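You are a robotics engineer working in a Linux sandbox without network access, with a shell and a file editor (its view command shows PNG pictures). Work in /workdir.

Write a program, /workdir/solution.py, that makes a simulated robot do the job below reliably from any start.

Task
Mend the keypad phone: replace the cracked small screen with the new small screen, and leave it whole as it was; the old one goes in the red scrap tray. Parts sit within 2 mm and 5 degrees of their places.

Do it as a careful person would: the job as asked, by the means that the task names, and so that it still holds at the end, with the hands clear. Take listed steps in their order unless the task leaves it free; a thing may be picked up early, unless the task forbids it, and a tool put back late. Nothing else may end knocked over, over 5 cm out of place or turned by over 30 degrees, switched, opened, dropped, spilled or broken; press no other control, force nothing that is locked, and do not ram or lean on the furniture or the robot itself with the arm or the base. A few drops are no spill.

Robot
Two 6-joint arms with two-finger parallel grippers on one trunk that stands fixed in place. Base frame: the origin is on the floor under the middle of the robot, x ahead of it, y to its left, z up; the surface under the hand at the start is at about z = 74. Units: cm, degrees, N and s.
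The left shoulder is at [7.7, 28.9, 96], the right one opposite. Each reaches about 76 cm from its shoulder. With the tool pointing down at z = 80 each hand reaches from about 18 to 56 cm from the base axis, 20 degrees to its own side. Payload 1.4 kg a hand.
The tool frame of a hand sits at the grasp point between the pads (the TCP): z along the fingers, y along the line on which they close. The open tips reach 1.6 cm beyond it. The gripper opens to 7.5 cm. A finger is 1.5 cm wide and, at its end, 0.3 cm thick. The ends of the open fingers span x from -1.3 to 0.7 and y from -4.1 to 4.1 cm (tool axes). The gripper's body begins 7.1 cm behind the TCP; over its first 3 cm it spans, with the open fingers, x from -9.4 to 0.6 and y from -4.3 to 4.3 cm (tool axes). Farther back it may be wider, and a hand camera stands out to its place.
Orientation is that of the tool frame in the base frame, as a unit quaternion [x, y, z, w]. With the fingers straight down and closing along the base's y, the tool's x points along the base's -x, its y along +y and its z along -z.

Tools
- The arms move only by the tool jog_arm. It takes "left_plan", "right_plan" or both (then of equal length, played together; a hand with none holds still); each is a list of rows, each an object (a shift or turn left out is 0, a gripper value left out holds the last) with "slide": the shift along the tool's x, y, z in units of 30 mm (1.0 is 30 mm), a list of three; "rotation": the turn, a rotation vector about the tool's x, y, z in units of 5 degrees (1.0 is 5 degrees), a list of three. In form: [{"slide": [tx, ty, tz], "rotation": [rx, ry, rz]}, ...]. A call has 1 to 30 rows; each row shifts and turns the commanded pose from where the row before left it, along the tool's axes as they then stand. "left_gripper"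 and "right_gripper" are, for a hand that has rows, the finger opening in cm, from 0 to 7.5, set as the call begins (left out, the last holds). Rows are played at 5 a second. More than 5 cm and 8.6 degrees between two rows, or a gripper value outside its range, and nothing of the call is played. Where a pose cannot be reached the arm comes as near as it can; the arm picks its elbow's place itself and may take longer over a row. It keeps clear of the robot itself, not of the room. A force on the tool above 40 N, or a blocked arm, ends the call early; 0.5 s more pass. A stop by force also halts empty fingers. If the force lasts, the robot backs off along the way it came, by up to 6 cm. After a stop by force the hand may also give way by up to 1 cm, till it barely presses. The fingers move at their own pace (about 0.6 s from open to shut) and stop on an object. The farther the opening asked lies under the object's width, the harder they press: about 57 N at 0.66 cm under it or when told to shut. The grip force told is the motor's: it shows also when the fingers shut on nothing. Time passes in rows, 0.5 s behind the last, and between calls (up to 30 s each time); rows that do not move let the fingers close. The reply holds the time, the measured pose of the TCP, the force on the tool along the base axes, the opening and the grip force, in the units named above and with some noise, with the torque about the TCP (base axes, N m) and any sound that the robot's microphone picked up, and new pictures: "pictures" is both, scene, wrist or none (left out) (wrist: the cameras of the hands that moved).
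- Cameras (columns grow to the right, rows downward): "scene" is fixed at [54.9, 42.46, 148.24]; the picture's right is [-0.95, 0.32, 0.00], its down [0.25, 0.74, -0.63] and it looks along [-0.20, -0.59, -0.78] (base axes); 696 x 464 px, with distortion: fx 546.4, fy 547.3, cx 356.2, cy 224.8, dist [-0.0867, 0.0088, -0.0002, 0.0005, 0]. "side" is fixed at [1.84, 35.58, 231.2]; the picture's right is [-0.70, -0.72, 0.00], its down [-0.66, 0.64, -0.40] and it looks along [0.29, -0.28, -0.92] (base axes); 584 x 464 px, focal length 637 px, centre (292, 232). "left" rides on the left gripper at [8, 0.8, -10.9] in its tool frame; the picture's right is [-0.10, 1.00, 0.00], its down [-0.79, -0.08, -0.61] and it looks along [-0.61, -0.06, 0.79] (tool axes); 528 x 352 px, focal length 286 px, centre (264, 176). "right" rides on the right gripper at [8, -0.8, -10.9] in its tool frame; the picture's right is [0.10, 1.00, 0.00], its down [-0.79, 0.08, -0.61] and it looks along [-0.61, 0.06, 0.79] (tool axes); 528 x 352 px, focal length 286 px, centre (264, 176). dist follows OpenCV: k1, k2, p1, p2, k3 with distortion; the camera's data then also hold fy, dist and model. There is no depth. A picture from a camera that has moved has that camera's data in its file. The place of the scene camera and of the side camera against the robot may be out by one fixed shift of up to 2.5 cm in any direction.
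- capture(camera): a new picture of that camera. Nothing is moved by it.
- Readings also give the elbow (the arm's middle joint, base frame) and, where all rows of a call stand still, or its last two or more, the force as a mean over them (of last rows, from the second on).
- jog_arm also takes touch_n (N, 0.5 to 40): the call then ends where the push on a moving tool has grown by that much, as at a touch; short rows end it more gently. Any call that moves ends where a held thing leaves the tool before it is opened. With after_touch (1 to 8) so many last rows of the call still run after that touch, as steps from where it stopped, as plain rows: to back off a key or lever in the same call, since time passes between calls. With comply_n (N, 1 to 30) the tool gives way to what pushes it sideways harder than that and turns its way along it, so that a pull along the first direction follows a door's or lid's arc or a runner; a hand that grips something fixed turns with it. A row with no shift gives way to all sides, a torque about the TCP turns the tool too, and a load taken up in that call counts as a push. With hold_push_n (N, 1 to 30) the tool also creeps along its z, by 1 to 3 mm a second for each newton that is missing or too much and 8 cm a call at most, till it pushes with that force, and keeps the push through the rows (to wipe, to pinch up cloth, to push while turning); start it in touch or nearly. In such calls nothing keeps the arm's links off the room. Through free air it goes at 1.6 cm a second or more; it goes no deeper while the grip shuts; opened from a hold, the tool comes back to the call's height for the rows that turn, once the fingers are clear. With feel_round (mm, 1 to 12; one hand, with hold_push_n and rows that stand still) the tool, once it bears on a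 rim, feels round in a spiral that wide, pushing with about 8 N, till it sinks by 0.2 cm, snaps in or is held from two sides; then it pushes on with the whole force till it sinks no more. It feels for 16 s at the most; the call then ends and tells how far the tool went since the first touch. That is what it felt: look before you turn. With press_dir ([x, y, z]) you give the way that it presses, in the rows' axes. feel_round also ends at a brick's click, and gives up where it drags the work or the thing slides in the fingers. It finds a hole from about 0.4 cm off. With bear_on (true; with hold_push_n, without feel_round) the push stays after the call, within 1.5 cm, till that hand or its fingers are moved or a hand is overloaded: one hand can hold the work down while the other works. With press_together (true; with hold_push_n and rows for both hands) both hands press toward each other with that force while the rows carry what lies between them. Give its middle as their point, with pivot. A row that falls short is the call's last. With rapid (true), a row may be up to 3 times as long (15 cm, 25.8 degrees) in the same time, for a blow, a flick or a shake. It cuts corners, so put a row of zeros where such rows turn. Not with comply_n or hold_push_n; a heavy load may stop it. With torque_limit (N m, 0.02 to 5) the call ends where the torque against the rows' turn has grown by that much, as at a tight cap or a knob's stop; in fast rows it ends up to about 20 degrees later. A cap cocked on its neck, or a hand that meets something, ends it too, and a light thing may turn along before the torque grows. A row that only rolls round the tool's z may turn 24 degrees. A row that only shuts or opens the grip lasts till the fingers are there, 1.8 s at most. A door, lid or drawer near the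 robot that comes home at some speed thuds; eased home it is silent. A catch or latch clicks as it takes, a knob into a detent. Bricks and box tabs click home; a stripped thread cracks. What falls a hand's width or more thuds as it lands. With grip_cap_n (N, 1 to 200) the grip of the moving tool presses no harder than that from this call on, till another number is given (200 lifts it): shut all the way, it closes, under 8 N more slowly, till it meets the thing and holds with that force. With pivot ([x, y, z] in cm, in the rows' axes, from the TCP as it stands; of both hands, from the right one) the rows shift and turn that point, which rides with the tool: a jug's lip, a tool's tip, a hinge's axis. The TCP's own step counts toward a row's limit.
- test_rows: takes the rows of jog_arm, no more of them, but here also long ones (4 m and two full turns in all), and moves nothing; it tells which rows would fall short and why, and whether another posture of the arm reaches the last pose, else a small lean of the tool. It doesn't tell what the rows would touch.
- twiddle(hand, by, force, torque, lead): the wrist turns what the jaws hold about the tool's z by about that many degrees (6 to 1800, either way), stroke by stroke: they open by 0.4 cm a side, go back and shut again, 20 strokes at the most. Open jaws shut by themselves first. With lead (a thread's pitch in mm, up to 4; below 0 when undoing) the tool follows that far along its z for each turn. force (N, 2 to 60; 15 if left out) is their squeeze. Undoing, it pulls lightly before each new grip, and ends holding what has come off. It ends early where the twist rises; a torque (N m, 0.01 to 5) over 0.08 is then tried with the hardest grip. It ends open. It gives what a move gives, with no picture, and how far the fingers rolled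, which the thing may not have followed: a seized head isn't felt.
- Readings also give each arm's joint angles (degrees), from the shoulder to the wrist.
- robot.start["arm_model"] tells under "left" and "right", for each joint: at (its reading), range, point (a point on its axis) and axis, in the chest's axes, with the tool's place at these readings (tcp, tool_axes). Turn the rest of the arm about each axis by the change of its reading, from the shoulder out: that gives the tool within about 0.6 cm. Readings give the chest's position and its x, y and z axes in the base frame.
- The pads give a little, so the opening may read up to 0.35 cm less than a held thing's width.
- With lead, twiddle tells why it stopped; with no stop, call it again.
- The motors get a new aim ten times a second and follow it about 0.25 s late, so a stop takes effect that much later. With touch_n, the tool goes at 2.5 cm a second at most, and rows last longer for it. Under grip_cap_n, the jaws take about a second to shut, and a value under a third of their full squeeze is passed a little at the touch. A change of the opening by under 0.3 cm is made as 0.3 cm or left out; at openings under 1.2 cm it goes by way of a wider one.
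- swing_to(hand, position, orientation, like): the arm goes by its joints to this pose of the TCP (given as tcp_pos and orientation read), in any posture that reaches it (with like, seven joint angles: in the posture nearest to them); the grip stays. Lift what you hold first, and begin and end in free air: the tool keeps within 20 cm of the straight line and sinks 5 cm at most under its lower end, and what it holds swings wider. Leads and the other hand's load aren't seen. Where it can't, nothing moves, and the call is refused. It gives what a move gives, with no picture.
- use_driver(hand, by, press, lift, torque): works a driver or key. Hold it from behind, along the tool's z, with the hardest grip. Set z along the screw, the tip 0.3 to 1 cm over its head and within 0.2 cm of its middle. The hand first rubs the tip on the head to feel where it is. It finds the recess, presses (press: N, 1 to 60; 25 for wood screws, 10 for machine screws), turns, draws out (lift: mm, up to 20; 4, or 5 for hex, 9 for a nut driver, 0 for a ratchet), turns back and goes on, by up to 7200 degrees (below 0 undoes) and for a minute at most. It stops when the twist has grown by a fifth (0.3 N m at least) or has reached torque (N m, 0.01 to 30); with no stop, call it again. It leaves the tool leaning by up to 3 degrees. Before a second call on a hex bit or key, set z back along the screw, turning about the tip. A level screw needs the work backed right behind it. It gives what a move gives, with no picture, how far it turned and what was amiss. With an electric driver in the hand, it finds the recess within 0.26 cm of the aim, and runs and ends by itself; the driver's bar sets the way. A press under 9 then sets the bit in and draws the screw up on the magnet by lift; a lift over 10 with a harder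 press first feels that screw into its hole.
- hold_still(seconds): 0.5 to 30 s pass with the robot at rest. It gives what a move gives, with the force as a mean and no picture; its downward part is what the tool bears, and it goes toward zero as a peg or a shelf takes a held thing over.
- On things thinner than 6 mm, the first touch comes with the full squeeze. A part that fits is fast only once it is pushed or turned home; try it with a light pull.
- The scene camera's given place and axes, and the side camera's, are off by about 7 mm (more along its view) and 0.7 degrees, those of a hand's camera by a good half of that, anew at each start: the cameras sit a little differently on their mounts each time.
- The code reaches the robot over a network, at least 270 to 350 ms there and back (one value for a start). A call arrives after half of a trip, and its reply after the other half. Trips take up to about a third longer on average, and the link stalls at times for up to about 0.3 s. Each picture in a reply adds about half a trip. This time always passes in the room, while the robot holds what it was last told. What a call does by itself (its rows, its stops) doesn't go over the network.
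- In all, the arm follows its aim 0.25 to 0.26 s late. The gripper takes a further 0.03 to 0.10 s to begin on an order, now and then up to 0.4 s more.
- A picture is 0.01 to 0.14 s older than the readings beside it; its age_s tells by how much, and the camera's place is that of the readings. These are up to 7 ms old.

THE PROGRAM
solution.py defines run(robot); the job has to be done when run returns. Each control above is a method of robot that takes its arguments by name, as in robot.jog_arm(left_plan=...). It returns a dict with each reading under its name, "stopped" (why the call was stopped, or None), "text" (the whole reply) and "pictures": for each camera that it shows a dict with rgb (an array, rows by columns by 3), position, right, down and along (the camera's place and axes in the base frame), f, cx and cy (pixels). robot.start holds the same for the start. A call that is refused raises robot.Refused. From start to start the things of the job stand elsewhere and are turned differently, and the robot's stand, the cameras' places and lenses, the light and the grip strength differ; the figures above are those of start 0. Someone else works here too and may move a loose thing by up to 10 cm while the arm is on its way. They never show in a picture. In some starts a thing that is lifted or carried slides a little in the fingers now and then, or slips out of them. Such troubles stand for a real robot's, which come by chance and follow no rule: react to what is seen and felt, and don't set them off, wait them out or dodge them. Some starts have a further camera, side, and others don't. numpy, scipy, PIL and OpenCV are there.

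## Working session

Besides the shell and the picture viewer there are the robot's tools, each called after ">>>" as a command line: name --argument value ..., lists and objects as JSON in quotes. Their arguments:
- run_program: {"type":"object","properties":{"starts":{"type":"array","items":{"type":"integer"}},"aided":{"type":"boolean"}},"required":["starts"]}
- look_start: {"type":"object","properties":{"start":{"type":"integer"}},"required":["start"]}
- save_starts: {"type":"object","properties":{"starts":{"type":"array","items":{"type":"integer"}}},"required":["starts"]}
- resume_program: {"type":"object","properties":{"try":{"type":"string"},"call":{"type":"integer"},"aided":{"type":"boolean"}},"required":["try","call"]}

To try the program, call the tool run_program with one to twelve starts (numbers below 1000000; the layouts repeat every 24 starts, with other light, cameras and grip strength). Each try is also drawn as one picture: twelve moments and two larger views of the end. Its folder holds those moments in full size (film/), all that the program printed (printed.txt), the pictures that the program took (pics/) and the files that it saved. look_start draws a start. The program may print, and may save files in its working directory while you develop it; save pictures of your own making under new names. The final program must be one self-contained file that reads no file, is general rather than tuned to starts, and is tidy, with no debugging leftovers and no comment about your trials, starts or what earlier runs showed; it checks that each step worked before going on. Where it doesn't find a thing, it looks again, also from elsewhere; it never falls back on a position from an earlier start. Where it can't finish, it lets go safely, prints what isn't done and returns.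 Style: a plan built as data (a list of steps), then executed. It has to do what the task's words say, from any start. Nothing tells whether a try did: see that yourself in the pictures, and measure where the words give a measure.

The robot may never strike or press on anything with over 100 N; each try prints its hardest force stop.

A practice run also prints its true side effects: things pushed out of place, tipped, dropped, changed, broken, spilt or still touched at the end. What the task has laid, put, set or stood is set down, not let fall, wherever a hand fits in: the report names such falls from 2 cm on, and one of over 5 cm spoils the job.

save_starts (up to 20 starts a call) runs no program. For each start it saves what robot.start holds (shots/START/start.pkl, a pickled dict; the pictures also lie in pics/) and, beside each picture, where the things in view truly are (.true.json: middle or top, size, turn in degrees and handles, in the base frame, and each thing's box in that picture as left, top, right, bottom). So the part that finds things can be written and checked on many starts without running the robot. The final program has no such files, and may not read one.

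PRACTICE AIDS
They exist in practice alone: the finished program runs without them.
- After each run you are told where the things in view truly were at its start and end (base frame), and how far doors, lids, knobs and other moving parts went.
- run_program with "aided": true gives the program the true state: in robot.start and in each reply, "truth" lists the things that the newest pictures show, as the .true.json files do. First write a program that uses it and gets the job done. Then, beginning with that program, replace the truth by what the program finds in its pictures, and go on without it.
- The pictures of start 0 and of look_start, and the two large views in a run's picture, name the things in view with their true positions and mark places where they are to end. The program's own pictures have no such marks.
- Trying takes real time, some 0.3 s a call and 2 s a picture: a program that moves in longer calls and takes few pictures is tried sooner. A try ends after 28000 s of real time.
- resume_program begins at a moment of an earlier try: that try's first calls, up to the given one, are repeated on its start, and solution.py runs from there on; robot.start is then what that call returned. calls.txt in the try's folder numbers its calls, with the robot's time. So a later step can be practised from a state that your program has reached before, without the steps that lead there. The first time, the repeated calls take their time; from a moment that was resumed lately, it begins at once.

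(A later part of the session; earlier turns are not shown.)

```bash
cd /workdir && wc -l src/*.py && cat src/a_geom.py src/b_vision.py
```

```text
   95 src/a_geom.py
  229 src/b_vision.py
  145 src/c_hand.py
   65 src/d_models.py
  325 src/e_job.py
  859 total
import cv2
import numpy as np
from numpy.linalg import inv, norm
from scipy.ndimage import gaussian_filter1d
from scipy.spatial.transform import Rotation

# ---------------------------------------------------------------- geometry (cm, degrees)


def turn(axis, degrees):
    return Rotation.from_euler(axis, degrees, degrees=True).as_matrix()


def pose(p=(0, 0, 0), R=np.eye(3)):
    T = np.eye(4)
    T[:3, :3], T[:3, 3] = R, p
    return T


def flat(x, y, z, yaw=0.0):
    """A level pose."""
    return pose((x, y, z), turn("z", yaw))


def up(height):
    return pose((0, 0, height))


def yaw_of(T):
    return np.degrees(np.arctan2(T[1, 0], T[0, 0]))


def tilt_of(T):
    return np.degrees(np.arccos(min(T[2, 2], 1.0)))


def levelled(T, z):
    return flat(T[0, 3], T[1, 3], z, yaw_of(T))


def apply(T, points):
    return points @ T[:3, :3].T + T[:3, 3]


def to_pose(v):
    """The pose of a shift and a rotation vector."""
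    return pose(v[:3], Rotation.from_rotvec(v[3:], degrees=True).as_matrix())


def to_vector(T):
    return np.r_[T[:3, 3], Rotation.from_matrix(T[:3, :3]).as_rotvec(degrees=True)]


def spread(*sigmas):
    return np.diag(np.square(sigmas))


class Chain:
    """Forward and inverse kinematics of one arm, from the robot's own arm model."""

    def __init__(self, start, side):
        model = start["arm_model"][side]
        used = norm(model["axis"], axis=1) > 0.5
        chest = pose(start["chest position"], Rotation.from_matrix(np.transpose(start["chest axes"])).as_matrix())
        axes = np.array(model["axis"])[used] @ chest[:3, :3].T
        self.axes = axes / norm(axes, axis=1, keepdims=True)
        self.points = apply(chest, np.array(model["point"])[used])
        self.home, self.limits = np.array(model["at"])[used], np.array(model["range"])[used]
        self.tool = chest @ pose(model["tcp"], Rotation.from_matrix(np.transpose(model["tool_axes"])).as_matrix())

    def forward(self, q, about=None):
        """The tool pose, and the joints' effect on the point `about` (the TCP if left out)."""
        T, axes, points = np.eye(4), [], []
        turns = Rotation.from_rotvec(self.axes * (q - self.home)[:, None], degrees=True).as_matrix()
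        for axis, point, R in zip(self.axes, self.points, turns):
            axes.append(T[:3, :3] @ axis)
            points.append(apply(T, point))
            T = T @ pose(point - R @ point, R)
        T = T @ self.tool
        arms = (T[:3, 3] if about is None else about) - np.array(points)
        return T, np.vstack([np.radians(np.cross(axes, arms)).T, np.transpose(axes)])

    def inverse(self, goal, q):
        """Joint angles for a tool pose, found from q on; None if there are none."""
        for _ in range(50):
            T, J = self.forward(q)
            error = np.r_[goal[:3, 3] - T[:3, 3], to_vector(goal @ inv(T))[3:]]
            if np.abs(error).max() < 1e-3:
                return q
            step = np.linalg.solve(J.T @ J + 1e-5 * np.eye(6), J.T @ error)
            q = q + step * min(1.0, 15 / np.abs(step).max())
            q[2] = max(q[2], 16.0)
        return None


# ---------------------------------------------------------------- fitting outline models to pictures

TABLE = 74.0
CELL = 0.25
BENCH = np.stack(np.meshgrid(np.arange(20, 66, CELL), np.arange(-48, 48, CELL), [0.0], indexing="ij"), -1)[:, :, 0]
MAT = np.array([115.0, 145.0, 125.0])
LIGHT = np.array([1.0, 1.0, 1.0]) / 3
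BLUE = np.array([-0.5, -0.5, 1.0])
YELLOW = np.array([0.5, 0.3, -0.8])
GREEN = np.array([-0.6, 1.0, -0.4])
RED = np.array([1.0, -0.5, -0.5])
DARK = -LIGHT
MARK, TOP, FOOT, GROOVE = range(4)


def likeness(rgb, colour):
    """How like this colour the pixels are (0 to 1), with leeway for light and shade."""
    r, g, b = np.moveaxis(np.log((rgb + 20) / np.float32(np.add(colour, 20))), -1, 0)
    leeway = 0.07 + 0.15 * np.ptp(np.log(np.add(colour, 20)))
    return np.exp(-0.5 * (((r - g) ** 2 + (b - g) ** 2) / leeway ** 2 + ((r + g + b) / 1.4) ** 2))


class Model:
    """A thing as coloured patches, boxes that hide what lies behind, and edges where a colour cue drops."""

    def __init__(self, pitch=0.2):
        self.pitch, self.patches, self.boxes, self.rows = pitch, [], np.zeros((0, 2, 3)), np.zeros((0, 16))

    def patch(self, colour, z, *rects):
        self.patches.append((colour, z, rects))
        return self

    def line(self, a, b, outward, cue, kind=MARK, bevel=0.0):
        a, b = np.array(a, float), np.array(b, float)
        count = self.count(norm(b - a))
        shared = np.r_[(b - a) / norm(b - a), outward, cue, kind, bevel, len(self.boxes) - 1, self.rows[:, 15].max(initial=-1) + 1]
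        rows = [np.r_[a + (b - a) * (k + 0.5) / count, shared] for k in range(count)]
        self.rows = np.vstack([self.rows, rows])
        self.at, self.along, self.outward, self.cue = np.split(self.rows[:, :12], 4, axis=1)
        self.kind, self.bevel = self.rows[:, 12], self.rows[:, 13]
        self.owner, self.edge = self.rows[:, 14].astype(int), self.rows[:, 15].astype(int)
        return self

    def count(self, length):
        return max(2, round(length / self.pitch))

    def rect(self, xs, ys, z, cue, sides="nfrl", corner=0.15, kind=MARK, bevel=0.0):
        """The near, far, right and left edges of a level rectangle."""
        (x0, x1), (y0, y1), b, c = xs, ys, bevel, corner
        ends = {"n": ((x0 + b, y0 + c), (x0 + b, y1 - c), (-1, 0, 0)), "f": ((x1 - b, y0 + c), (x1 - b, y1 - c), (1, 0, 0)),
                "r": ((x0 + c, y0 + b), (x1 - c, y0 + b), (0, -1, 0)), "l": ((x0 + c, y1 - b), (x1 - c, y1 - b), (0, 1, 0))}
        for side in sides:
            start, end, outward = ends[side]
            self.line((*start, z - b), (*end, z - b), outward, cue, kind, b)
        return self

    def box(self, xs, ys, zs, cue=None, top="nfrl", foot="nfrl", corner=0.15, bevel=0.0):
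        """A box; with a cue, its top and foot edges count wherever they form its outline."""
        self.boxes = np.vstack([self.boxes, [np.transpose([xs, ys, zs])]])
        if cue is not None:
            self.rect(xs, ys, zs[1], cue, top, corner, TOP, bevel).rect(xs, ys, zs[0], cue, foot, corner, FOOT)
        return self

    def hole(self, xs, ys, zs, cue, top="nfrl", foot="nfrl", corner=0.15):
        """A recess or window; the cue is that of what shows through it."""
        first = len(self.rows)
        self.rect(xs, ys, zs[1], cue, top, corner, TOP).rect(xs, ys, zs[0], cue, foot, corner, FOOT)
        self.rows[first:, 6:12] *= -1
        return self

    def extent(self):
        """Half the length and half the width."""
        return np.abs(self.boxes[..., :2]).max((0, 1))

    def outline(self, eye):
        """Edge points as seen from the eye, their outward normals, and which of them form an edge."""
        normal = np.cross(self.along, self.at - eye)
        normal *= (np.sign((normal * self.outward).sum(1)) / norm(normal, axis=1))[:, None]
        facing = ((eye - self.at) * self.outward).sum(1) > 0
        return self.at + normal * self.bevel[:, None], normal, self.kind != np.where(facing, TOP, FOOT)

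    def hides(self, eye, points, owner=None):
        rays = points - eye + 1e-9
        spans = (self.boxes[None] - eye) / rays[:, None, None, :]
        enter, leave = spans.min(2).max(2), spans.max(2).min(2)
        hit = (enter < leave) & (leave > 0) & (enter < 1 - 0.12 / norm(rays, axis=1, keepdims=True))
        if owner is not None:
            hit &= owner[:, None] != np.arange(len(self.boxes))
        return hit.any(1)


class View:
    """One picture, colour-balanced on the bench mat. Poses here are in the camera's frame."""

    def __init__(self, picture):
        rgb = picture["rgb"].astype(np.float32)
        r, g, b = np.moveaxis(rgb, 2, 0)
        mat = (g > 1.05 * r) & (g > 1.03 * b) & (g > 50)
        self.rgb = rgb * (MAT / np.median(rgb[mat], axis=0)).astype(np.float32) if mat.mean() > 0.02 else rgb
        self.soft = cv2.GaussianBlur(self.rgb, (0, 0), 0.6)
        self.f, self.centre = picture["f"], np.array([picture["cx"], picture["cy"]]) - 0.5
        axes = np.transpose([picture["right"], picture["down"], picture["along"]])
        self.stated = pose(picture["position"], Rotation.from_matrix(axes).as_matrix())
        self.masked = np.zeros(rgb.shape[:2], np.uint8)

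    def pixels(self, points):
        return points[..., :2] / points[..., 2:] * self.f + self.centre

    def from_above(self, camera, colour, z, unseen):
        """How like this colour each cell of the bench looks, taken to lie at height z."""
        like = np.where(self.masked, unseen, likeness(self.soft, colour)).astype(np.float32)
        seen = apply(inv(camera), BENCH + (0, 0, z))
        px = np.where(seen[..., 2:] > 3, self.pixels(seen), -9).astype(np.float32)
        return cv2.remap(like, px, None, cv2.INTER_LINEAR, borderValue=unseen)

    def search(self, camera, model, z, allowed=True):
        """The level pose at height z where the model's patches match best, and how well (0 to 1)."""
        maps = [self.from_above(camera, colour, z + height, 0.1) * allowed for colour, height, _ in model.patches]
        half = int(norm(model.extent()) / CELL) + 6
        cells = np.moveaxis(np.mgrid[-half:half + 1, -half:half + 1], 0, -1) * CELL
        best = None, 0.0
        for yaw in range(-90, 90, 6):
            x, y = np.moveaxis(cells @ turn("z", yaw)[:2, :2], -1, 0)
            score = 1.0
            for like, (_, _, rects) in zip(maps, model.patches):
                inside = np.any([(x0 <= x) & (x <= x1) & (y0 <= y) & (y <= y1) for (x0, x1), (y0, y1) in rects], 0)
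                score = score * np.maximum(cv2.filter2D(like, -1, inside / inside.sum()), 0.01) ** (1 / len(maps))
            if score.max() > best[1]:
                best = flat(*BENCH[np.unravel_index(score.argmax(), score.shape)][:2], z, yaw), score.max()
        return best

    def edges(self, model, T, others=()):
        """The model's edge points in plain sight: indices, places, pixels and pixel normals."""
        eye = inv(T)[:3, 3]
        points, normal, used = model.outline(eye)
        seen = apply(T, points)
        px = self.pixels(seen)
        i = np.flatnonzero(used & (seen[:, 2] > 3) & (px > 4).all(1) & (px < np.array(self.masked.shape[::-1]) - 5).all(1))
        free = self.masked[tuple(px[i, ::-1].round().astype(int).T)] == 0
        for aside in (-2.5, 2.5):
            near = points[i] + normal[i] * aside * seen[i, 2:] / self.f
            free &= ~model.hides(eye, near, model.owner[i])
            for other, To in others:
                free &= ~other.hides(inv(To)[:3, 3], apply(inv(To) @ T, near))
        i = i[free]
        along = self.pixels(apply(T, points[i] + 0.01 * model.along[i])) - px[i]
        across = np.c_[-along[:, 1], along[:, 0]] / norm(along, axis=1, keepdims=True)
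        across *= np.sign(((self.pixels(apply(T, points[i] + 0.01 * normal[i])) - px[i]) * across).sum(1))[:, None]
        return i, points[i], px[i], across

    def offsets(self, model, i, px, across, reach):
        """How far along each normal the picture has its edge, and whether it has one."""
        steps = np.arange(-reach - 3, reach + 3.01, 0.5)
        grid = px[:, None] + steps[None, :, None] * across[:, None]
        along = np.c_[across[:, 1], -across[:, 0]][:, None]
        colours = sum(cv2.remap(self.rgb, (grid + k * along).astype(np.float32), None, cv2.INTER_LINEAR,
                                borderMode=cv2.BORDER_REPLICATE) for k in (-1, 0, 1)) / 3
        profile = np.einsum("nmc,nc->nm", colours, model.cue[i])
        drop = np.where((model.kind[i] == GROOVE)[:, None], -4 * gaussian_filter1d(profile, 1.8, axis=1, order=2),
                        -2 * gaussian_filter1d(profile, 1.4, axis=1, order=1))
        a, b, c, steps = drop[:, 5:-7], drop[:, 6:-6], drop[:, 7:-5], steps[6:-6]
        merit = np.where((b >= a) & (b > c) & (b > 1.5), b, 0) * np.exp(-(steps / reach) ** 2)
        best = np.arange(len(i)), merit.argmax(1)
        a, b, c = a[best], b[best], c[best]
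        return steps[best[1]] + 0.25 * (a - c) / np.minimum(a - 2 * b + c, -1e-6), merit[best] > 0

    def slopes(self, T, points, across):
        """Pixel motion along the normals for a small move of the model in its own axes."""
        seen = apply(T, points)
        shift = np.c_[across, -(across * seen[:, :2]).sum(1) / seen[:, 2]] * (self.f / seen[:, 2:]) @ T[:3, :3]
        return np.c_[shift, np.radians(np.cross(points, shift))]

    def refine(self, model, T, expected, doubt, others=(), reaches=(6, 4, 3, 2, 2)):
        """Pull the model from T onto the picture's edges: pose, its covariance, share of edges met."""
        prior = inv(doubt)
        for reach in reaches:
            i, points, px, across = self.edges(model, T, others)
            if len(i) < 12:
                return expected, doubt, 0.0
            offset, found = self.offsets(model, i, px, across, reach)
            goal = (px * across).sum(1) + offset
            for k in range(5):
                miss = goal - (self.pixels(apply(T, points)) * across).sum(1)
                J = self.slopes(T, points, across)
                weighted = J.T * (found / (1 + (miss / max(0.7, 0.8 * reach * 0.7 ** k)) ** 2) ** 2)
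                H = weighted @ J + prior
                T = T @ to_pose(np.linalg.solve(H, weighted @ miss - prior @ to_vector(inv(expected) @ T)))
        met, lengthwise = found & (np.abs(miss) < 0.8), np.abs(model.along[i, 0]) > 0.5
        return T, inv(H), min(met[group].mean() for group in (lengthwise, ~lengthwise) if group.sum() >= 6)

    def scan(self, model, T, shift, turns=(0,), scales=(1,), others=()):
        """The pose near T whose edges lie best on the picture's, by sliding them over it."""
        smooth = cv2.GaussianBlur(self.rgb, (0, 0), 1.8)
        slope = np.dstack([cv2.Sobel(smooth, -1, 1, 0), cv2.Sobel(smooth, -1, 0, 1)]) / 8 * (self.masked == 0)[..., None]
        slope = np.pad(slope, ((shift, shift), (shift, shift), (0, 0)))
        best, result = 0.0, T
        for angle in turns:
            for scale in scales:
                guess = T @ flat(0, 0, 0, angle)
                guess[:3, 3] *= scale
                i, _, px, across = self.edges(model, guess, others)
                some = np.flatnonzero(model.kind[i] != GROOVE)[::2]
                if len(some) < 8:
                    continue
                score = sum(np.clip(-slope[y:y + 2 * shift + 1:2, x:x + 2 * shift + 1:2] @ np.outer(n, cue).ravel() / 4, -0.3, 1)
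                            for (x, y), n, cue in zip(px[some].round().astype(int), across[some], model.cue[i[some]])) / len(some)
                if score.max() > best:
                    y, x = np.unravel_index(score.argmax(), score.shape)
                    ray = np.r_[(px.mean(0) - self.centre) / self.f, 1]
                    swing = Rotation.align_vectors([ray + np.r_[2 * x - shift, 2 * y - shift, 0] / self.f], [ray])[0]
                    best, result = score.max(), pose(R=swing.as_matrix()) @ guess
        return result


def fingers(width):
    """The outline of both fingers at this opening, in the tool's frame."""
    model = Model(pitch=0.1)
    for side in (-1, 1):
        corners = (np.array(FINGER) + [0, width / 2, 0]) * [1, side, 1]
        outwards = (0, side, 0), (0, side, 0), (1, 0, 0), (0, -side, 0), (0, -side, 0)
        for a, b, outward, spare in zip(corners, corners[1:], outwards, (0.08, 0.1, 0.4, 0.18, 0.05)):
            model.line(a + spare * (b - a), b - spare * (b - a), outward, DARK)
    return model


FINGER = [(0.513, 1.359, -2.6), (0.513, 0.739, -1.124), (0.513, 0.261, 1.543),
          (0.513, -0.012, 1.543), (-0.779, -0.015, 1.543), (-3.767, 0.107, -2.0)]
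```

```bash
cd /workdir && cat src/c_hand.py src/d_models.py
```

```text
# ---------------------------------------------------------------- one arm with its camera

PITCH = 20.0
# The "tip" frame lies between the fingertips' lowest corners. It is level, with x ahead, when the
# tool leans outward by PITCH, which is what lets the arms reach the phone with a bent elbow.
TIP = pose((FINGER[3][0], 0, FINGER[3][2]), (turn("y", -PITCH) @ np.diag([-1.0, 1.0, -1.0])).T)
OPEN = 7.5
STILL = {"slide": [0, 0, 0]}


class Trouble(Exception):
    """An action did not have the result that it should have had."""


class Hand:
    """Moves a hand by true poses. Its readings are corrected by a Kalman filter over six joint
    errors and a shift of the base, which learns from the things that the hand's camera sees."""

    def __init__(self, robot, side):
        self.robot, self.side, self.chain = robot, side, Chain(robot.start, side)
        self.sign = 1 if side == "left" else -1
        self.q = self.chain.home
        self.errors, self.doubt = np.zeros(9), spread(2, 2, 3, 3, 1.2, 1.2, 2.5, 2.5, 0.3)
        self.note(robot.start)
        self.command = self.read
        self.calibrate(View(robot.start["pictures"][side]))

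    def calibrate(self, view):
        """Find where the camera truly sits, from the fingers in its picture."""
        model, stated = fingers(self.width), inv(view.stated) @ self.read
        T = stated.copy()
        T[:3, 3] = view.scan(model, stated, 22, scales=(0.94, 0.97, 1, 1.03, 1.06))[:3, 3]
        T, _, share = view.refine(model, T, stated, spread(0.5, 0.5, 0.5, 0.15, 0.15, 0.15), reaches=(10, 8, 6, 4, 3, 2, 2))
        self.mount = inv(T)
        return share

    def note(self, reply):
        side = self.side
        self.reply, self.width = reply, reply[side + "_width"]
        self.read = pose(reply[side + "_tcp_pos"], Rotation.from_quat(reply[side + "_orientation"]).as_matrix())
        q = self.chain.inverse(self.read, self.q)
        if q is not None:
            travel = np.abs(q - self.q)
            slack = np.minimum(travel, [0.12, 0.04, 0.04, 0.04, 0.06, 0.06]) + 0.01 * travel + 0.01
            self.doubt, self.q = self.doubt + spread(*slack, 0, 0, 0), q

    def tool(self):
        return pose(self.errors[6:]) @ self.chain.forward(self.q + self.errors[:6])[0]

    def tip(self):
        return self.tool() @ TIP

    def camera(self):
        return self.tool() @ self.mount

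    def joints_for(self, tip):
        """The joint readings at which the tip has this pose; None if the arm cannot take it with ease."""
        q = self.chain.inverse(pose(-self.errors[6:]) @ tip @ inv(TIP), self.q + self.errors[:6])
        if q is not None:
            q = q - self.errors[:6]
            if 30 < q[2] < 165 and (q > self.chain.limits[:, 0] + 2).all() and (q < self.chain.limits[:, 1] - 2).all():
                return q
        return None

    def ease(self, *tips):
        """The least elbow bend over these poses; 0 if one is out of reach."""
        return min(0 if q is None else q[2] for q in map(self.joints_for, tips))

    def bearing(self, place):
        x, y = place[:2, 3] - self.errors[6:8] - self.chain.points[0, :2]
        return np.degrees(np.arctan2(y, x))

    def viewpoint(self, place, height):
        """A pose from which this place shows above the fingers in the picture; None if there is none."""
        above = flat(*place[:3, 3], np.clip(self.bearing(place), -50, 50)) @ up(height)
        return next((T for back in (0, 3, 6, 9, -3, -6) if self.ease(T := above @ flat(3.9 - 0.81 * height - back, 0, 0)) > 40), None)

    def rows_to(self, tip, step):
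        q = self.joints_for(tip)
        if q is None:
            raise Trouble(f"the {self.side} hand cannot reach there")
        goal = self.chain.forward(q)[0]
        shift, swing = goal[:3, 3] - self.command[:3, 3], to_vector(inv(self.command) @ goal)[3:]
        count = int(np.ceil(max(norm(shift) / step, norm(swing) / 6, 1e-6)))
        rows = []
        for k in range(count):
            axes = self.command[:3, :3] @ Rotation.from_rotvec(swing * k / count, degrees=True).as_matrix()
            rows.append({"slide": list(axes.T @ shift / count / 3), "rotation": list(swing / count / 5)})
        self.command = goal
        return rows

    def play(self, rows, grip=None, **options):
        if grip is not None:
            options[self.side + "_gripper"] = float(grip)
        for first in range(0, len(rows), 30):
            self.note(self.robot.jog_arm(**{self.side + "_plan": rows[first:first + 30]}, **options))
            if self.reply["stopped"] or "out of reach" in self.reply["text"] or "hold_push_n" in options:
                self.command = self.read
                break

    def go(self, *tips, step=2.0, **options):
        """Move the tip through these poses, by at most `step` a row."""
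        command = self.command
        try:
            rows = [row for tip in tips for row in self.rows_to(tip, step)]
        except Trouble:
            self.command = command
            raise
        self.play(rows, **options)
        if self.reply["stopped"] and "touch_n" not in options:
            raise Trouble(f"the {self.side} hand was stopped: {self.reply['stopped']}")

    def travel(self, tip, height, **options):
        """Go to a pose with the tip no lower than `height` while it moves across."""
        here = self.tip()
        self.go(*(up(max(height - T[2, 3], 0)) @ T for T in (here, tip)), tip, **options)

    def grip(self, width, **options):
        self.play([STILL] * (7 if width == 0 else 3), grip=width, **options)

    def look(self):
        view = View(self.robot.capture(camera=self.side)["pictures"][self.side])
        for side in (-1, 1):
            corners = (np.array(FINGER + [(-3.0, 0.1, -7.0), (0.5, 4.5, -7.0), (0.5, 3.2, -5.2)]) + [0, self.width / 2, 0]) * [1, side, 1]
            cv2.fillPoly(view.masked, [view.pixels(apply(inv(self.mount), corners)).round().astype(np.int32)], 1)
        view.masked[int(view.pixels(apply(inv(self.mount), np.array([0.5, 0, -5.5])))[1]):] = 1
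        view.masked = cv2.dilate(view.masked, np.ones((7, 7), np.uint8))
        return view

    def sight(self, view, model, place, doubt, others=(), scan=None):
        """Fit a thing that is believed to lie at `place`. Returns its new place and the share of
        its edges that were met; a good fit also corrects the readings."""
        J = np.c_[self.chain.forward(self.q + self.errors[:6], place[:3, 3] - self.errors[6:])[1], np.eye(6, 3)]
        effect = -np.vstack([place[:3, :3].T @ J[:3], place[:3, :3].T @ J[3:]])
        total = effect @ self.doubt @ effect.T + doubt
        expected = inv(self.camera()) @ place
        T = view.scan(model, expected, *scan, others=others) if scan else expected
        T, left, share = view.refine(model, T, expected, total, others)
        if share > GOOD_FIT:
            gain = self.doubt @ effect.T @ inv(total)
            self.errors = self.errors + gain @ to_vector(inv(expected) @ T)
            self.doubt = self.doubt - gain @ (total - left) @ gain.T
        return self.camera() @ T, share


# ---------------------------------------------------------------- what the things look like
# Each model has its origin under its middle and its x axis toward the phone's screen end.

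WHITE, STEEL, BLACK, BRASS, ORANGE = (215, 215, 210), (150, 150, 145), (42, 42, 44), (130, 98, 22), (215, 140, 60)
COVER_BLUE, TRAY_RED, GOOD_GLASS, CRACKED_GLASS = (48, 64, 120), (172, 62, 56), (70, 103, 128), (68, 72, 80)


def span(half):
    return -half, half


def both_sides(xs, near, far):
    return (xs, (near, far)), (xs, (-far, -near))


def clamp_model():
    """The clamp with the phone's body and board in it."""
    model = Model().box(span(8.5), span(4.5), (0, 1.31), -GREEN, foot="", corner=1.0)
    for xs in (-6.69, -5.7), (5.7, 6.69):
        model.box(xs, span(1.78), (1.31, 2.27), YELLOW, corner=0.2)
    model.box((-8.5, -6.7), span(0.5), (1.3, 2.2))
    model.box(span(5.6), span(2.4), (1.8, 2.4), DARK, top="rl", foot="", corner=0.8)
    model.hole(span(5.27), span(2.06), (2.51, 2.57), GREEN, foot="nrl", corner=0.2)
    model.patch((108, 108, 110), 1.3, *both_sides(span(8), 3.0, 4.3)).patch(BRASS, 2.0, ((-6.8, -5.8), span(1.7)))
    return model.patch(MAT, 0.6, *both_sides(span(8), 5.0, 5.8))


def tray_model():
    model = Model(pitch=0.4).box(span(6.5), span(6), (0, 1.1), RED, foot="", corner=1.2)
    model.rect(span(6.35), span(5.84), 0, RED, corner=1.2, kind=FOOT)
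    return model.patch(TRAY_RED, 0.8, (span(6.2), span(5.7))).patch(MAT, 0.8, *both_sides(span(6), 6.4, 7.2))


def screen_model(glass):
    model = Model(pitch=0.12).box(span(2.05), span(1.6), (0, 0.48)).rect(span(2.07), span(1.6), 0.48, LIGHT)
    model.rect((-1.4, 1.86), span(1.42), 0.48, DARK).rect((-2.0, -1.56), span(0.78), 0.48, YELLOW, corner=0.1)
    model.patch(glass, 0.48, ((-1.2, 1.7), span(1.25))).patch(ORANGE, 0.48, ((-2.0, -1.56), span(0.7)))
    return model.patch(WHITE, 0.48, *both_sides((-2.05, -1.45), 0.9, 1.55))


def keypad_model(model=None, x=0.0, z=0.0):
    model, top = model or Model(), z + 0.54
    model.box((x - 2.3, x + 2.3), span(1.8), (z, z + 0.2)).box((x - 2.07, x + 2.07), span(1.56), (z, top))
    model.rect((x - 2.06, x + 2.06), span(1.56), top, LIGHT, "nrl").patch(WHITE, top, ((x - 2, x + 0.9), span(1.5)))
    for side, cue, colour in (1, GREEN, (65, 150, 85)), (-1, RED, (185, 55, 50)):
        key = (x + 0.935, x + 1.47), sorted((side * 0.53, side * 1.56))
        model.rect(*key, top, cue, "nf").patch(colour, top, key)
        model.line((x - 1.95, side * 0.527, top), (x + 0.85, side * 0.527, top), (0, 1, 0), DARK, GROOVE)
    for row in -1.337, -0.585, 0.167:
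        model.line((x + row, -1.4, top), (x + row, 1.4, top), (1, 0, 0), DARK, GROOVE)
    return model


def carrier_model():
    model = Model().box(span(5.25), span(2.05), (0, 0.57)).rect((0.3, 4.92), span(1.46), 0.57, DARK, "frl")
    model.rect((0, 5.27), span(2.045), 0.57, LIGHT - GREEN, "frl", kind=TOP).rect((-5.05, -0.15), span(1.98), 0.73, DARK, "rl")
    model.line((-5.19, -1.8, 0.57), (-5.19, 1.8, 0.57), (1, 0, 0), LIGHT, GROOVE)
    return model.patch(STEEL, 0.57, *both_sides((0.2, 5.1), 1.5, 2.0)).patch(BLACK, 0.7, *both_sides((-5, -0.3), 1.7, 2.0))


def cover_model():
    model = Model().box(span(5.6), span(2.395), (0, 1.1), BLUE, corner=0.8, bevel=0.16)
    model.rect((0.885, 4.52), span(1.503), 1.1, -BLUE).rect((-4.755, -0.48), span(1.612), 1.1, -BLUE, "nrl")
    model.patch(COVER_BLUE, 1.1, *both_sides(span(5.2), 1.7, 2.3), ((-5.5, -4.8), span(2)), ((4.6, 5.5), span(2)))
    return model.patch(MAT * 0.75, 1.1, ((-4.5, -1.2), span(1.2))).patch((85, 95, 85), 1.1, ((1.2, 4.0), span(1.2)))
```

```bash
cd /workdir && cat src/e_job.py; cat dev/spy.py; cat mk.sh
```

```text
# ---------------------------------------------------------------- the job

GOOD_FIT = 0.6
JUST_SEEN = spread(0.03, 0.03, 0.01, 0.03, 0.03, 0.1)
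LEFT_THERE = spread(1, 1, 0.03, 0.05, 0.05, 3)
ANYWHERE = spread(2, 2, 1, 8, 8, 8)
SMALL_SCAN = 8, (0,), (1,)
WIDE_SCAN = 36, (-8, -4, 0, 4, 8), (0.88, 0.94, 1, 1.06, 1.12)
FREE_HEIGHT = TABLE + 7


class Thing:
    """Something on the bench; `levels` are the heights over the bench at which it is sought."""

    def __init__(self, name, model, levels=(0,)):
        self.name, self.model, self.levels = name, model, levels
        self.place = None

    def covers(self, points, margin=0.0):
        return (np.abs(apply(inv(self.place), points)[..., :2]) < self.model.extent() + margin).all(-1)


class Part(Thing):
    """A part of the phone. `seat` is its pose in the clamp and `grip` that of the fingertips on it.
    From `entry` over the seat it begins to slide in, and `clearance` over it it is free to move across."""

    def __init__(self, name, model, seat, grip, width, entry, clearance, seated=True):
        super().__init__(name, model, levels=(0, 1.2, 2.5, 3.5))
        self.seat, self.grip, self.width, self.entry, self.clearance = seat, grip, width, entry, clearance
        self.seated, self.holder, self.held = seated, None, None


class Job:
    def __init__(self, robot):
        self.hands = [Hand(robot, side) for side in ("left", "right")]
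        self.worker, self.active, self.bare = None, list(self.hands), None
        self.clamp, self.tray = Thing("phone", clamp_model()), Thing("scrap tray", tray_model())
        screen = dict(seat=flat(2.6, 0, 2.5), grip=flat(-0.4, 0, 0.24), width=3.2, entry=0.15, clearance=1.0)
        self.parts = {
            "old": Part("cracked screen", screen_model(CRACKED_GLASS), **screen),
            "new": Part("new screen", screen_model(GOOD_GLASS), **screen, seated=False),
            "carrier": Part("carrier", keypad_model(carrier_model(), -2.6, 0.6), up(2.5), flat(-0.8, 0, 0.36), 4.1, 0.25, 1.3),
            "cover": Part("cover", cover_model(), up(2.45), flat(-0.4, 0, 0.4), 4.8, 0.4, 1.8),
        }

    # ---- seeing

    def update_places(self):
        for part in self.parts.values():
            if part.holder:
                part.place = part.holder.tip() @ part.held
            elif part.seated and self.clamp.place is not None:
                part.place = self.clamp.place @ part.seat

    def see(self, hand, view, thing, doubt, scan=SMALL_SCAN):
        """Fit a thing in the picture near its known place; tells whether it is there."""
        self.update_places()
        others = [(part.model, inv(hand.camera()) @ part.place) for part in self.parts.values()
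                  if part is not thing and part.place is not None and (part.holder or part.seated and thing is self.clamp)]
        place, share = hand.sight(view, thing.model, thing.place, doubt, others, scan)
        if share > GOOD_FIT:
            thing.place = place
        return share > GOOD_FIT

    def see_held(self, hand, part):
        """Take a picture and measure how the part sits in the fingers, where it may have slid."""
        view = hand.look()
        expected = inv(hand.mount) @ TIP @ part.held
        T, _, share = view.refine(part.model, expected, expected, spread(0.06, 0.04, 0.06, 0.2, 0.6, 0.2), reaches=(4, 3, 2, 2))
        if share < 0.75:
            T, _, share = max((T, None, share), *(view.refine(part.model, view.scan(part.model, expected @ pose(R=turn("y", pitch)), 24), expected,
                                                           spread(0.5, 0.1, 0.5, 3, 8, 3)) for pitch in (0, -6, 6, -14, 14)), key=lambda fit: fit[2])
        if share < GOOD_FIT or abs(hand.width - part.width) > 0.35:
            raise Trouble(f"the {part.name} is not in the fingers as it should be")
        part.held = inv(TIP) @ hand.mount @ T
        return view

    def spot_in(self, hand, view, thing):
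        """Search the whole picture for a thing by its colours; returns a rough place or None."""
        twins = [self.parts["old"], self.parts["new"]]
        twin = twins[thing is twins[0]] if thing in twins else None
        allowed = True if twin is None or twin.place is None else ~twin.covers(BENCH + (0, 0, twin.place[2, 3]), 1.0)
        place, score = max((view.search(hand.camera(), thing.model, TABLE + level, allowed) for level in thing.levels), key=lambda hit: hit[1])
        return place if score > 0.3 else None

    def identify(self, hand, view, thing, rough):
        """Confirm a thing at a rough place by its edges, and measure how it lies."""
        before, thing.place = thing.place, rough
        if isinstance(thing, Part):
            found = self.see(hand, view, thing, ANYWHERE, WIDE_SCAN)
            if found and tilt_of(thing.place) < 4:
                thing.place = levelled(thing.place, thing.place[2, 3])
                found = self.see(hand, view, thing, LEFT_THERE + spread(0, 0, 0.5, 0, 0, 0))
        else:
            found = self.see(hand, view, thing, 4 * LEFT_THERE, WIDE_SCAN)
        if not found:
            thing.place = before
        return found

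    def find(self, thing, first):
        """Look for a thing: near where it was, then all over the bench, and with either hand."""
        for hand in sorted(self.hands, key=lambda hand: hand is not first):
            stations = [] if thing.place is None else [(levelled(thing.place, TABLE), height) for height in (10, 18)]
            stations += [(flat(x, hand.sign * y, TABLE), 19) for x, y in ((50, 12), (50, 30), (36, 4), (36, 22))]
            for target, height in stations:
                rough = self.look_at(hand, target, height, lambda view: self.spot_in(hand, view, thing))
                if rough is not None:
                    closer = self.look_at(hand, rough, 3 + 1.1 * thing.model.extent()[0], lambda view: (view, self.spot_in(hand, view, thing)))
                    if closer and closer[1] is not None and self.identify(hand, closer[0], thing, closer[1]):
                        return
        raise Trouble(f"the {thing.name} is not to be seen")

    def look_at(self, hand, target, height, examine):
        viewpoint = hand.viewpoint(target, max(height, FREE_HEIGHT - target[2, 3]))
        if viewpoint is None:
            return None
        self.take_turn(hand)
        hand.travel(viewpoint, FREE_HEIGHT, grip=OPEN, step=3)
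        return examine(hand.look())

    def free_spot(self, part, hands, near):
        """The place on the bare mat, closest to `near`, at which these hands can work on the part."""
        bare = self.bare.copy()
        for thing in self.clamp, self.tray, *self.parts.values():
            if thing is not part and thing.place is not None:
                bare &= ~thing.covers(BENCH + (0, 0, TABLE), 0.5)
        size = 2 * ((part.model.extent() + (1.0, 2.0)) / CELL).astype(int) + 1
        spots = BENCH[cv2.blur(np.float32(bare), tuple(size[::-1]), borderType=cv2.BORDER_CONSTANT) > 0.99][::7]
        for x, y, _ in spots[np.argsort(norm(spots[:, :2] - near, axis=1))][:200]:
            spot = flat(x, y, TABLE)
            if all(hand.ease(spot @ part.grip) > 50 for hand in hands):
                return spot
        raise Trouble(f"there is no free place for the {part.name}")

    def map_bench(self, hand, near):
        """Note where the mat is bare around this point."""
        self.bare = self.look_at(hand, flat(*near, TABLE), 17, lambda view: view.from_above(hand.camera(), MAT, TABLE, 0) > 0.25)

    # ---- handling

    def take_turn(self, hand):
        """Move the other hand out of the way."""
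        for other in self.active:
            if other is not hand:
                other.travel(flat(28, other.sign * 28, TABLE + 20), FREE_HEIGHT, step=3)
        self.active = [hand]

    def pick(self, hand, part):
        self.take_turn(hand)
        opening, sag = part.width + 1.2, np.zeros(3)
        self.update_places()
        hand.travel(up(3.5) @ part.place @ part.grip, FREE_HEIGHT, grip=opening, step=3)
        self.see_part(hand, part, LEFT_THERE, WIDE_SCAN)
        for lift in 1.2, 0, 0, 0, 0:
            goal = up(lift) @ part.place @ part.grip
            hand.go(pose(sag) @ goal, step=0.5)
            sag += 0.7 * (goal - hand.tip())[:3, 3] * (lift > 0, lift > 0, 1)
            self.see_part(hand, part, JUST_SEEN, SMALL_SCAN)
            miss = to_vector(inv(part.place @ part.grip) @ hand.tip())
            if abs(miss[0]) < 0.4 and abs(miss[1]) < 0.25 and abs(miss[2]) < 0.09:
                break
        hand.grip(0, grip_cap_n=30)
        part.holder, part.held = hand, inv(hand.tip()) @ part.place
        lift, part.seated = part.clearance if part.seated else 1.5, False
        hand.go(pose(sag) @ up(lift) @ part.place @ part.grip, step=0.4)
        self.see_held(hand, part)

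    def see_part(self, hand, part, doubt, scan):
        """Measure a part that is about to be taken; a seated one is measured together with the phone."""
        view = hand.look()
        if part.seated:
            if not self.see(hand, view, self.clamp, doubt, scan):
                raise Lost(self.clamp)
            doubt, scan = spread(0.05, 0.05, 0.03, 0.2, 0.2, 0.5), SMALL_SCAN
        if not self.see(hand, view, part, doubt, scan):
            raise Lost(part)

    def carry(self, hand, part, goal):
        """Take the held part across, just high enough to clear the phone, to a pose."""
        grip = inv(part.held)
        hand.travel(goal @ grip, TABLE + part.seat[2, 3] + part.clearance + (goal @ grip - goal)[2, 3])
        return self.see_held(hand, part)

    def let_go(self, hand, part, gap=1.2):
        part.place, part.holder = hand.tip() @ part.held, None
        hand.grip(part.width + gap)
        hand.go(up(1.0) @ hand.tip(), up(3.5) @ hand.tip(), step=0.8)

    def set_down(self, hand, part, spot):
        self.carry(hand, part, up(1.5) @ spot)
        hand.go(up(-0.9) @ spot @ inv(part.held), step=0.2, touch_n=4)
        self.see_held(hand, part)
        self.let_go(hand, part)
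        part.place = levelled(part.place, spot[2, 3])
        if not self.see(hand, hand.look(), part, LEFT_THERE + spread(0, 0, 0.1, 0, 0, 0), WIDE_SCAN):
            raise Lost(part)

    def fetch(self, hand, part):
        """Get a part into this hand; if only the other one reaches it, it is handed over on the bench."""
        self.update_places()
        if hand.ease(part.place @ part.grip) < 40:
            helper = self.hands[hand is self.hands[0]]
            self.map_bench(helper, (36, 0))
            spot = self.free_spot(part, self.hands, (36, 0))
            self.pick(helper, part)
            self.set_down(helper, part, spot)
        self.pick(hand, part)

    def insert(self, hand, part):
        """Line the held part up over its seat, press it in, and feel round if it catches on a rim."""
        view = self.carry(hand, part, up(part.clearance) @ self.clamp.place @ part.seat)
        if not self.see(hand, view, self.clamp, LEFT_THERE, WIDE_SCAN):
            raise Lost(self.clamp)
        sag = np.zeros(3)

        def move(*offsets, step):
            goals = [self.clamp.place @ part.seat @ offset @ inv(part.held) for offset in offsets]
            hand.go(*(pose(sag) @ goal for goal in goals), step=step)
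            short = (goals[-1] - hand.tip())[:3, 3]
            if not self.see(hand, self.see_held(hand, part), self.clamp, JUST_SEEN):
                raise Lost(self.clamp)
            return to_vector(inv(self.clamp.place @ part.seat) @ hand.tip() @ part.held), short

        for _ in range(3):
            sag += 0.7 * move(up(part.clearance), step=0.4)[1]
            for _ in range(7):
                miss, short = move(up(part.entry + 0.2), step=0.3)
                if norm(miss[:2]) < 0.06 and abs(miss[5]) < 0.6:
                    break
                sag += 0.6 * short
            spiral = [flat(0, 0, -0.35, 45 * k) @ flat(0.1 + 0.012 * k, 0, 0, -45 * k) for k in range(24)]
            for offsets, step in ([up(-0.45)], 0.12), (spiral + [up(-0.45)], 0.5):
                miss, _ = move(*offsets, step=step)
                if miss[2] < part.entry * 0.5:
                    move(up(-0.1), step=0.2)
                    return
        raise Trouble(f"the {part.name} does not go into its seat")

    # ---- the steps of the plan

    def survey(self):
        self.find(self.clamp, self.hands[0])
        for hand in self.hands[::-1]:
            self.find(self.clamp, hand)
        self.find(self.tray, self.hands[1])
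        self.find(self.parts["new"], self.hands[0])
        farthest = self.clamp.place @ self.parts["new"].seat @ self.parts["new"].grip
        self.worker = max(self.hands, key=lambda hand: hand.ease(farthest))

    def put_aside(self, name):
        part, near = self.parts[name], (33, self.worker.sign * 12)
        self.map_bench(self.worker, near)
        spot = self.free_spot(part, [self.worker], near)
        self.fetch(self.worker, part)
        self.set_down(self.worker, part, spot)

    def scrap(self, name):
        part = self.parts[name]
        hand = max(self.hands, key=lambda hand: hand.ease(flat(*self.tray.place[:3, 3], hand.bearing(self.tray.place))))
        self.fetch(hand, part)
        yaw = np.clip(hand.bearing(self.tray.place), -45, 45)
        view = self.carry(hand, part, flat(*self.tray.place[:2, 3], TABLE + 3.5, yaw))
        if not self.see(hand, view, self.tray, LEFT_THERE, WIDE_SCAN):
            raise Lost(self.tray)
        self.set_down(hand, part, flat(*self.tray.place[:2, 3], TABLE + 0.4, yaw))

    def fit(self, name):
        part, hand = self.parts[name], self.worker
        self.fetch(hand, part)
        self.insert(hand, part)
        self.let_go(hand, part, gap=0.5)
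        part.seated = True
        self.check_seat(hand, part)

    def check_seat(self, hand, part):
        view = hand.look()
        if not self.see(hand, view, self.clamp, JUST_SEEN):
            raise Lost(self.clamp)
        if not self.see(hand, view, part, spread(0.2, 0.2, 0.2, 2, 2, 2)):
            raise Lost(part)
        return to_vector(inv(self.clamp.place @ part.seat) @ part.place)

    def snap_shut(self, name):
        part, hand = self.parts[name], self.worker
        bridge = self.clamp.place @ part.seat @ flat(0.15, 0, 1.1)
        hand.go(up(1.5) @ bridge, grip=0)
        hand.grip(0)
        self.check_seat(hand, part)
        bridge = self.clamp.place @ part.seat @ flat(0.15, 0, 1.1)
        hand.go(up(0.1) @ bridge, step=0.3)
        for push in 10, 15, 20, 25, 30:
            hand.play([STILL] * 5, hold_push_n=push, press_dir=list(hand.tool()[:3, :3].T @ (0, 0, -1.0)))
            hand.look()
            if "click" in hand.reply["text"]:
                break
        hand.go(up(3) @ bridge, step=0.6)
        hand.grip(OPEN)
        self.check_seat(hand, part)


class Lost(Trouble):
    def __init__(self, thing):
        super().__init__(f"the {thing.name} is not where it was")
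        self.thing = thing


PLAN = [
    ("find the phone, the scrap tray and the new screen", Job.survey),
    ("take the cover off", Job.put_aside, "cover"),
    ("take the carrier off with the keypad on it", Job.put_aside, "carrier"),
    ("put the cracked screen in the scrap tray", Job.scrap, "old"),
    ("fit the new screen", Job.fit, "new"),
    ("put the carrier back", Job.fit, "carrier"),
    ("put the cover back", Job.fit, "cover"),
    ("press the cover home", Job.snap_shut, "cover"),
]


def run(robot):
    job = Job(robot)
    for title, step, *arguments in PLAN:
        step(job, *arguments)
    job.take_turn(None)

import pickle, sys, traceback, zlib
np.set_printoptions(precision=2, suppress=True, linewidth=200)
LOG, OUT, JOB = [], [], []
def say(*a): OUT.append('#%d ' % len(LOG) + ' '.join(str(x) for x in a))
class Spy:
    def __init__(s, robot): s.r = robot; s.start = robot.start; s.Refused = robot.Refused
    def __getattr__(s, name):
        def f(**kw):
            r = getattr(s.r, name)(**kw)
            LOG.append(dict(call=name, kw=kw, r=r, tag='', st={h.side: dict(errors=h.errors.copy(), mount=h.mount.copy(), command=h.command.copy(), q=h.q.copy(), width=h.width) for h in JOB[0].hands}, fits=[]))
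            extra = [t for t in r['text'].split('\n') if not t.startswith(('left_', 'right_', 'chest', 'clock', 'stops so')) and 'joints allow' not in t]
            if extra and name != 'capture': say('   TEXT', [e[:150] for e in extra])
            return r
        return f
def true_of(name):
    key = {'cover': 'blue phone cover', 'carrier': 'steel carrier', 'new screen': 'new small', 'cracked screen': 'cracked', 'keypad': 'keypad', 'phone': 'phone clamp', 'scrap tray': 'red scrap'}[name]
    for t in LOG[-1]['r'].get('truth', []):
        if 'centre' in t and (t['name'] == key or key != 'keypad' and t['name'].startswith(key)): return 'true %s %s %s' % (t['centre'], t['yaw'] + 90, t['tilt'])
    return ''
def wrap(cls, name, before=None, after=None):
    f = getattr(cls, name)
    def g(s, *a, **k):
        if before: before(s, *a, **k)
        r = f(s, *a, **k)
        if after: after(s, r, *a, **k)
        return r
    setattr(cls, name, g)
def nm(a): return [getattr(x, 'name', getattr(x, 'side', x if isinstance(x, str) else '')) for x in a]
for n in ('pick', 'set_down', 'insert', 'find', 'recover', 'snap_shut', 'fit', 'scrap', 'put_aside'):
    if hasattr(Job, n): wrap(Job, n, before=lambda s, *a, n=n, **k: say('==', n, *nm(a), *[x for x in a if isinstance(x, Exception)]))
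SH = [0]
def _ref(v, r, model, T, *a, **k):
    SH[0] = r[2]
    if LOG: LOG[-1]['fits'].append((model.rows, model.boxes, r[0], r[2]))
wrap(View, 'refine', after=_ref)
def _see(j, ok, h, v, t, *a, **k):
    rel = inv(j.clamp.place)
    txt = 'tip %s' % to_vector(inv(t.place @ t.grip) @ h.tip()) if isinstance(t, Part) else ''
    if isinstance(t, Part) and t.seated: txt += ' seat %s' % to_vector(inv(j.clamp.place @ t.seat) @ t.place)
    elif t is not j.clamp or a[0] is not JUST_SEEN: txt += ' at %s' % to_vector(t.place)
    for p in j.parts.values():
        if p.holder and t is j.clamp: txt += ' %s %s F %s' % (p.name, to_vector(inv(j.clamp.place @ p.seat) @ h.tip() @ p.held), h.reply[h.side + '_force'])
    say('see', t.name, '%.2f' % SH[0], txt, true_of(t.name) if t is not j.clamp else '')
wrap(Job, 'see', after=_see)
wrap(Job, 'see_held', after=lambda j, r, h, p: say('held', p.name, '%.2f' % SH[0], to_vector(p.held @ p.grip), 'w', h.width, true_of(p.name)))
wrap(Job, 'spot_in', after=lambda j, r, h, v, t: say('spot', h.side, t.name, None if r is None else to_vector(r)[[0, 1, 2, 5]]))
wrap(Job, 'free_spot', after=lambda j, r, *a: say('free', r[:2, 3]))
wrap(Job, '__init__', before=lambda j, r: JOB.append(j))
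wrap(Hand, 'calibrate', after=lambda h, r, v: say('calibrate', h.side, '%.2f' % r))
plain_run = run
def run(robot):
    try:
        plain_run(Spy(robot))
    except Exception:
        say(traceback.format_exc()); print('CRASH', traceback.format_exc()[-200:])
    finally:
        open('trace.txt', 'w').write('\n'.join(OUT) + '\n')
        pickle.dump(LOG, open('log.pkl', 'wb'))
#!/bin/sh
cd /workdir
cat src/a_geom.py src/b_vision.py src/c_hand.py src/d_models.py src/e_job.py > final.py
cat final.py "$@" > solution.py
python -m py_compile solution.py
```

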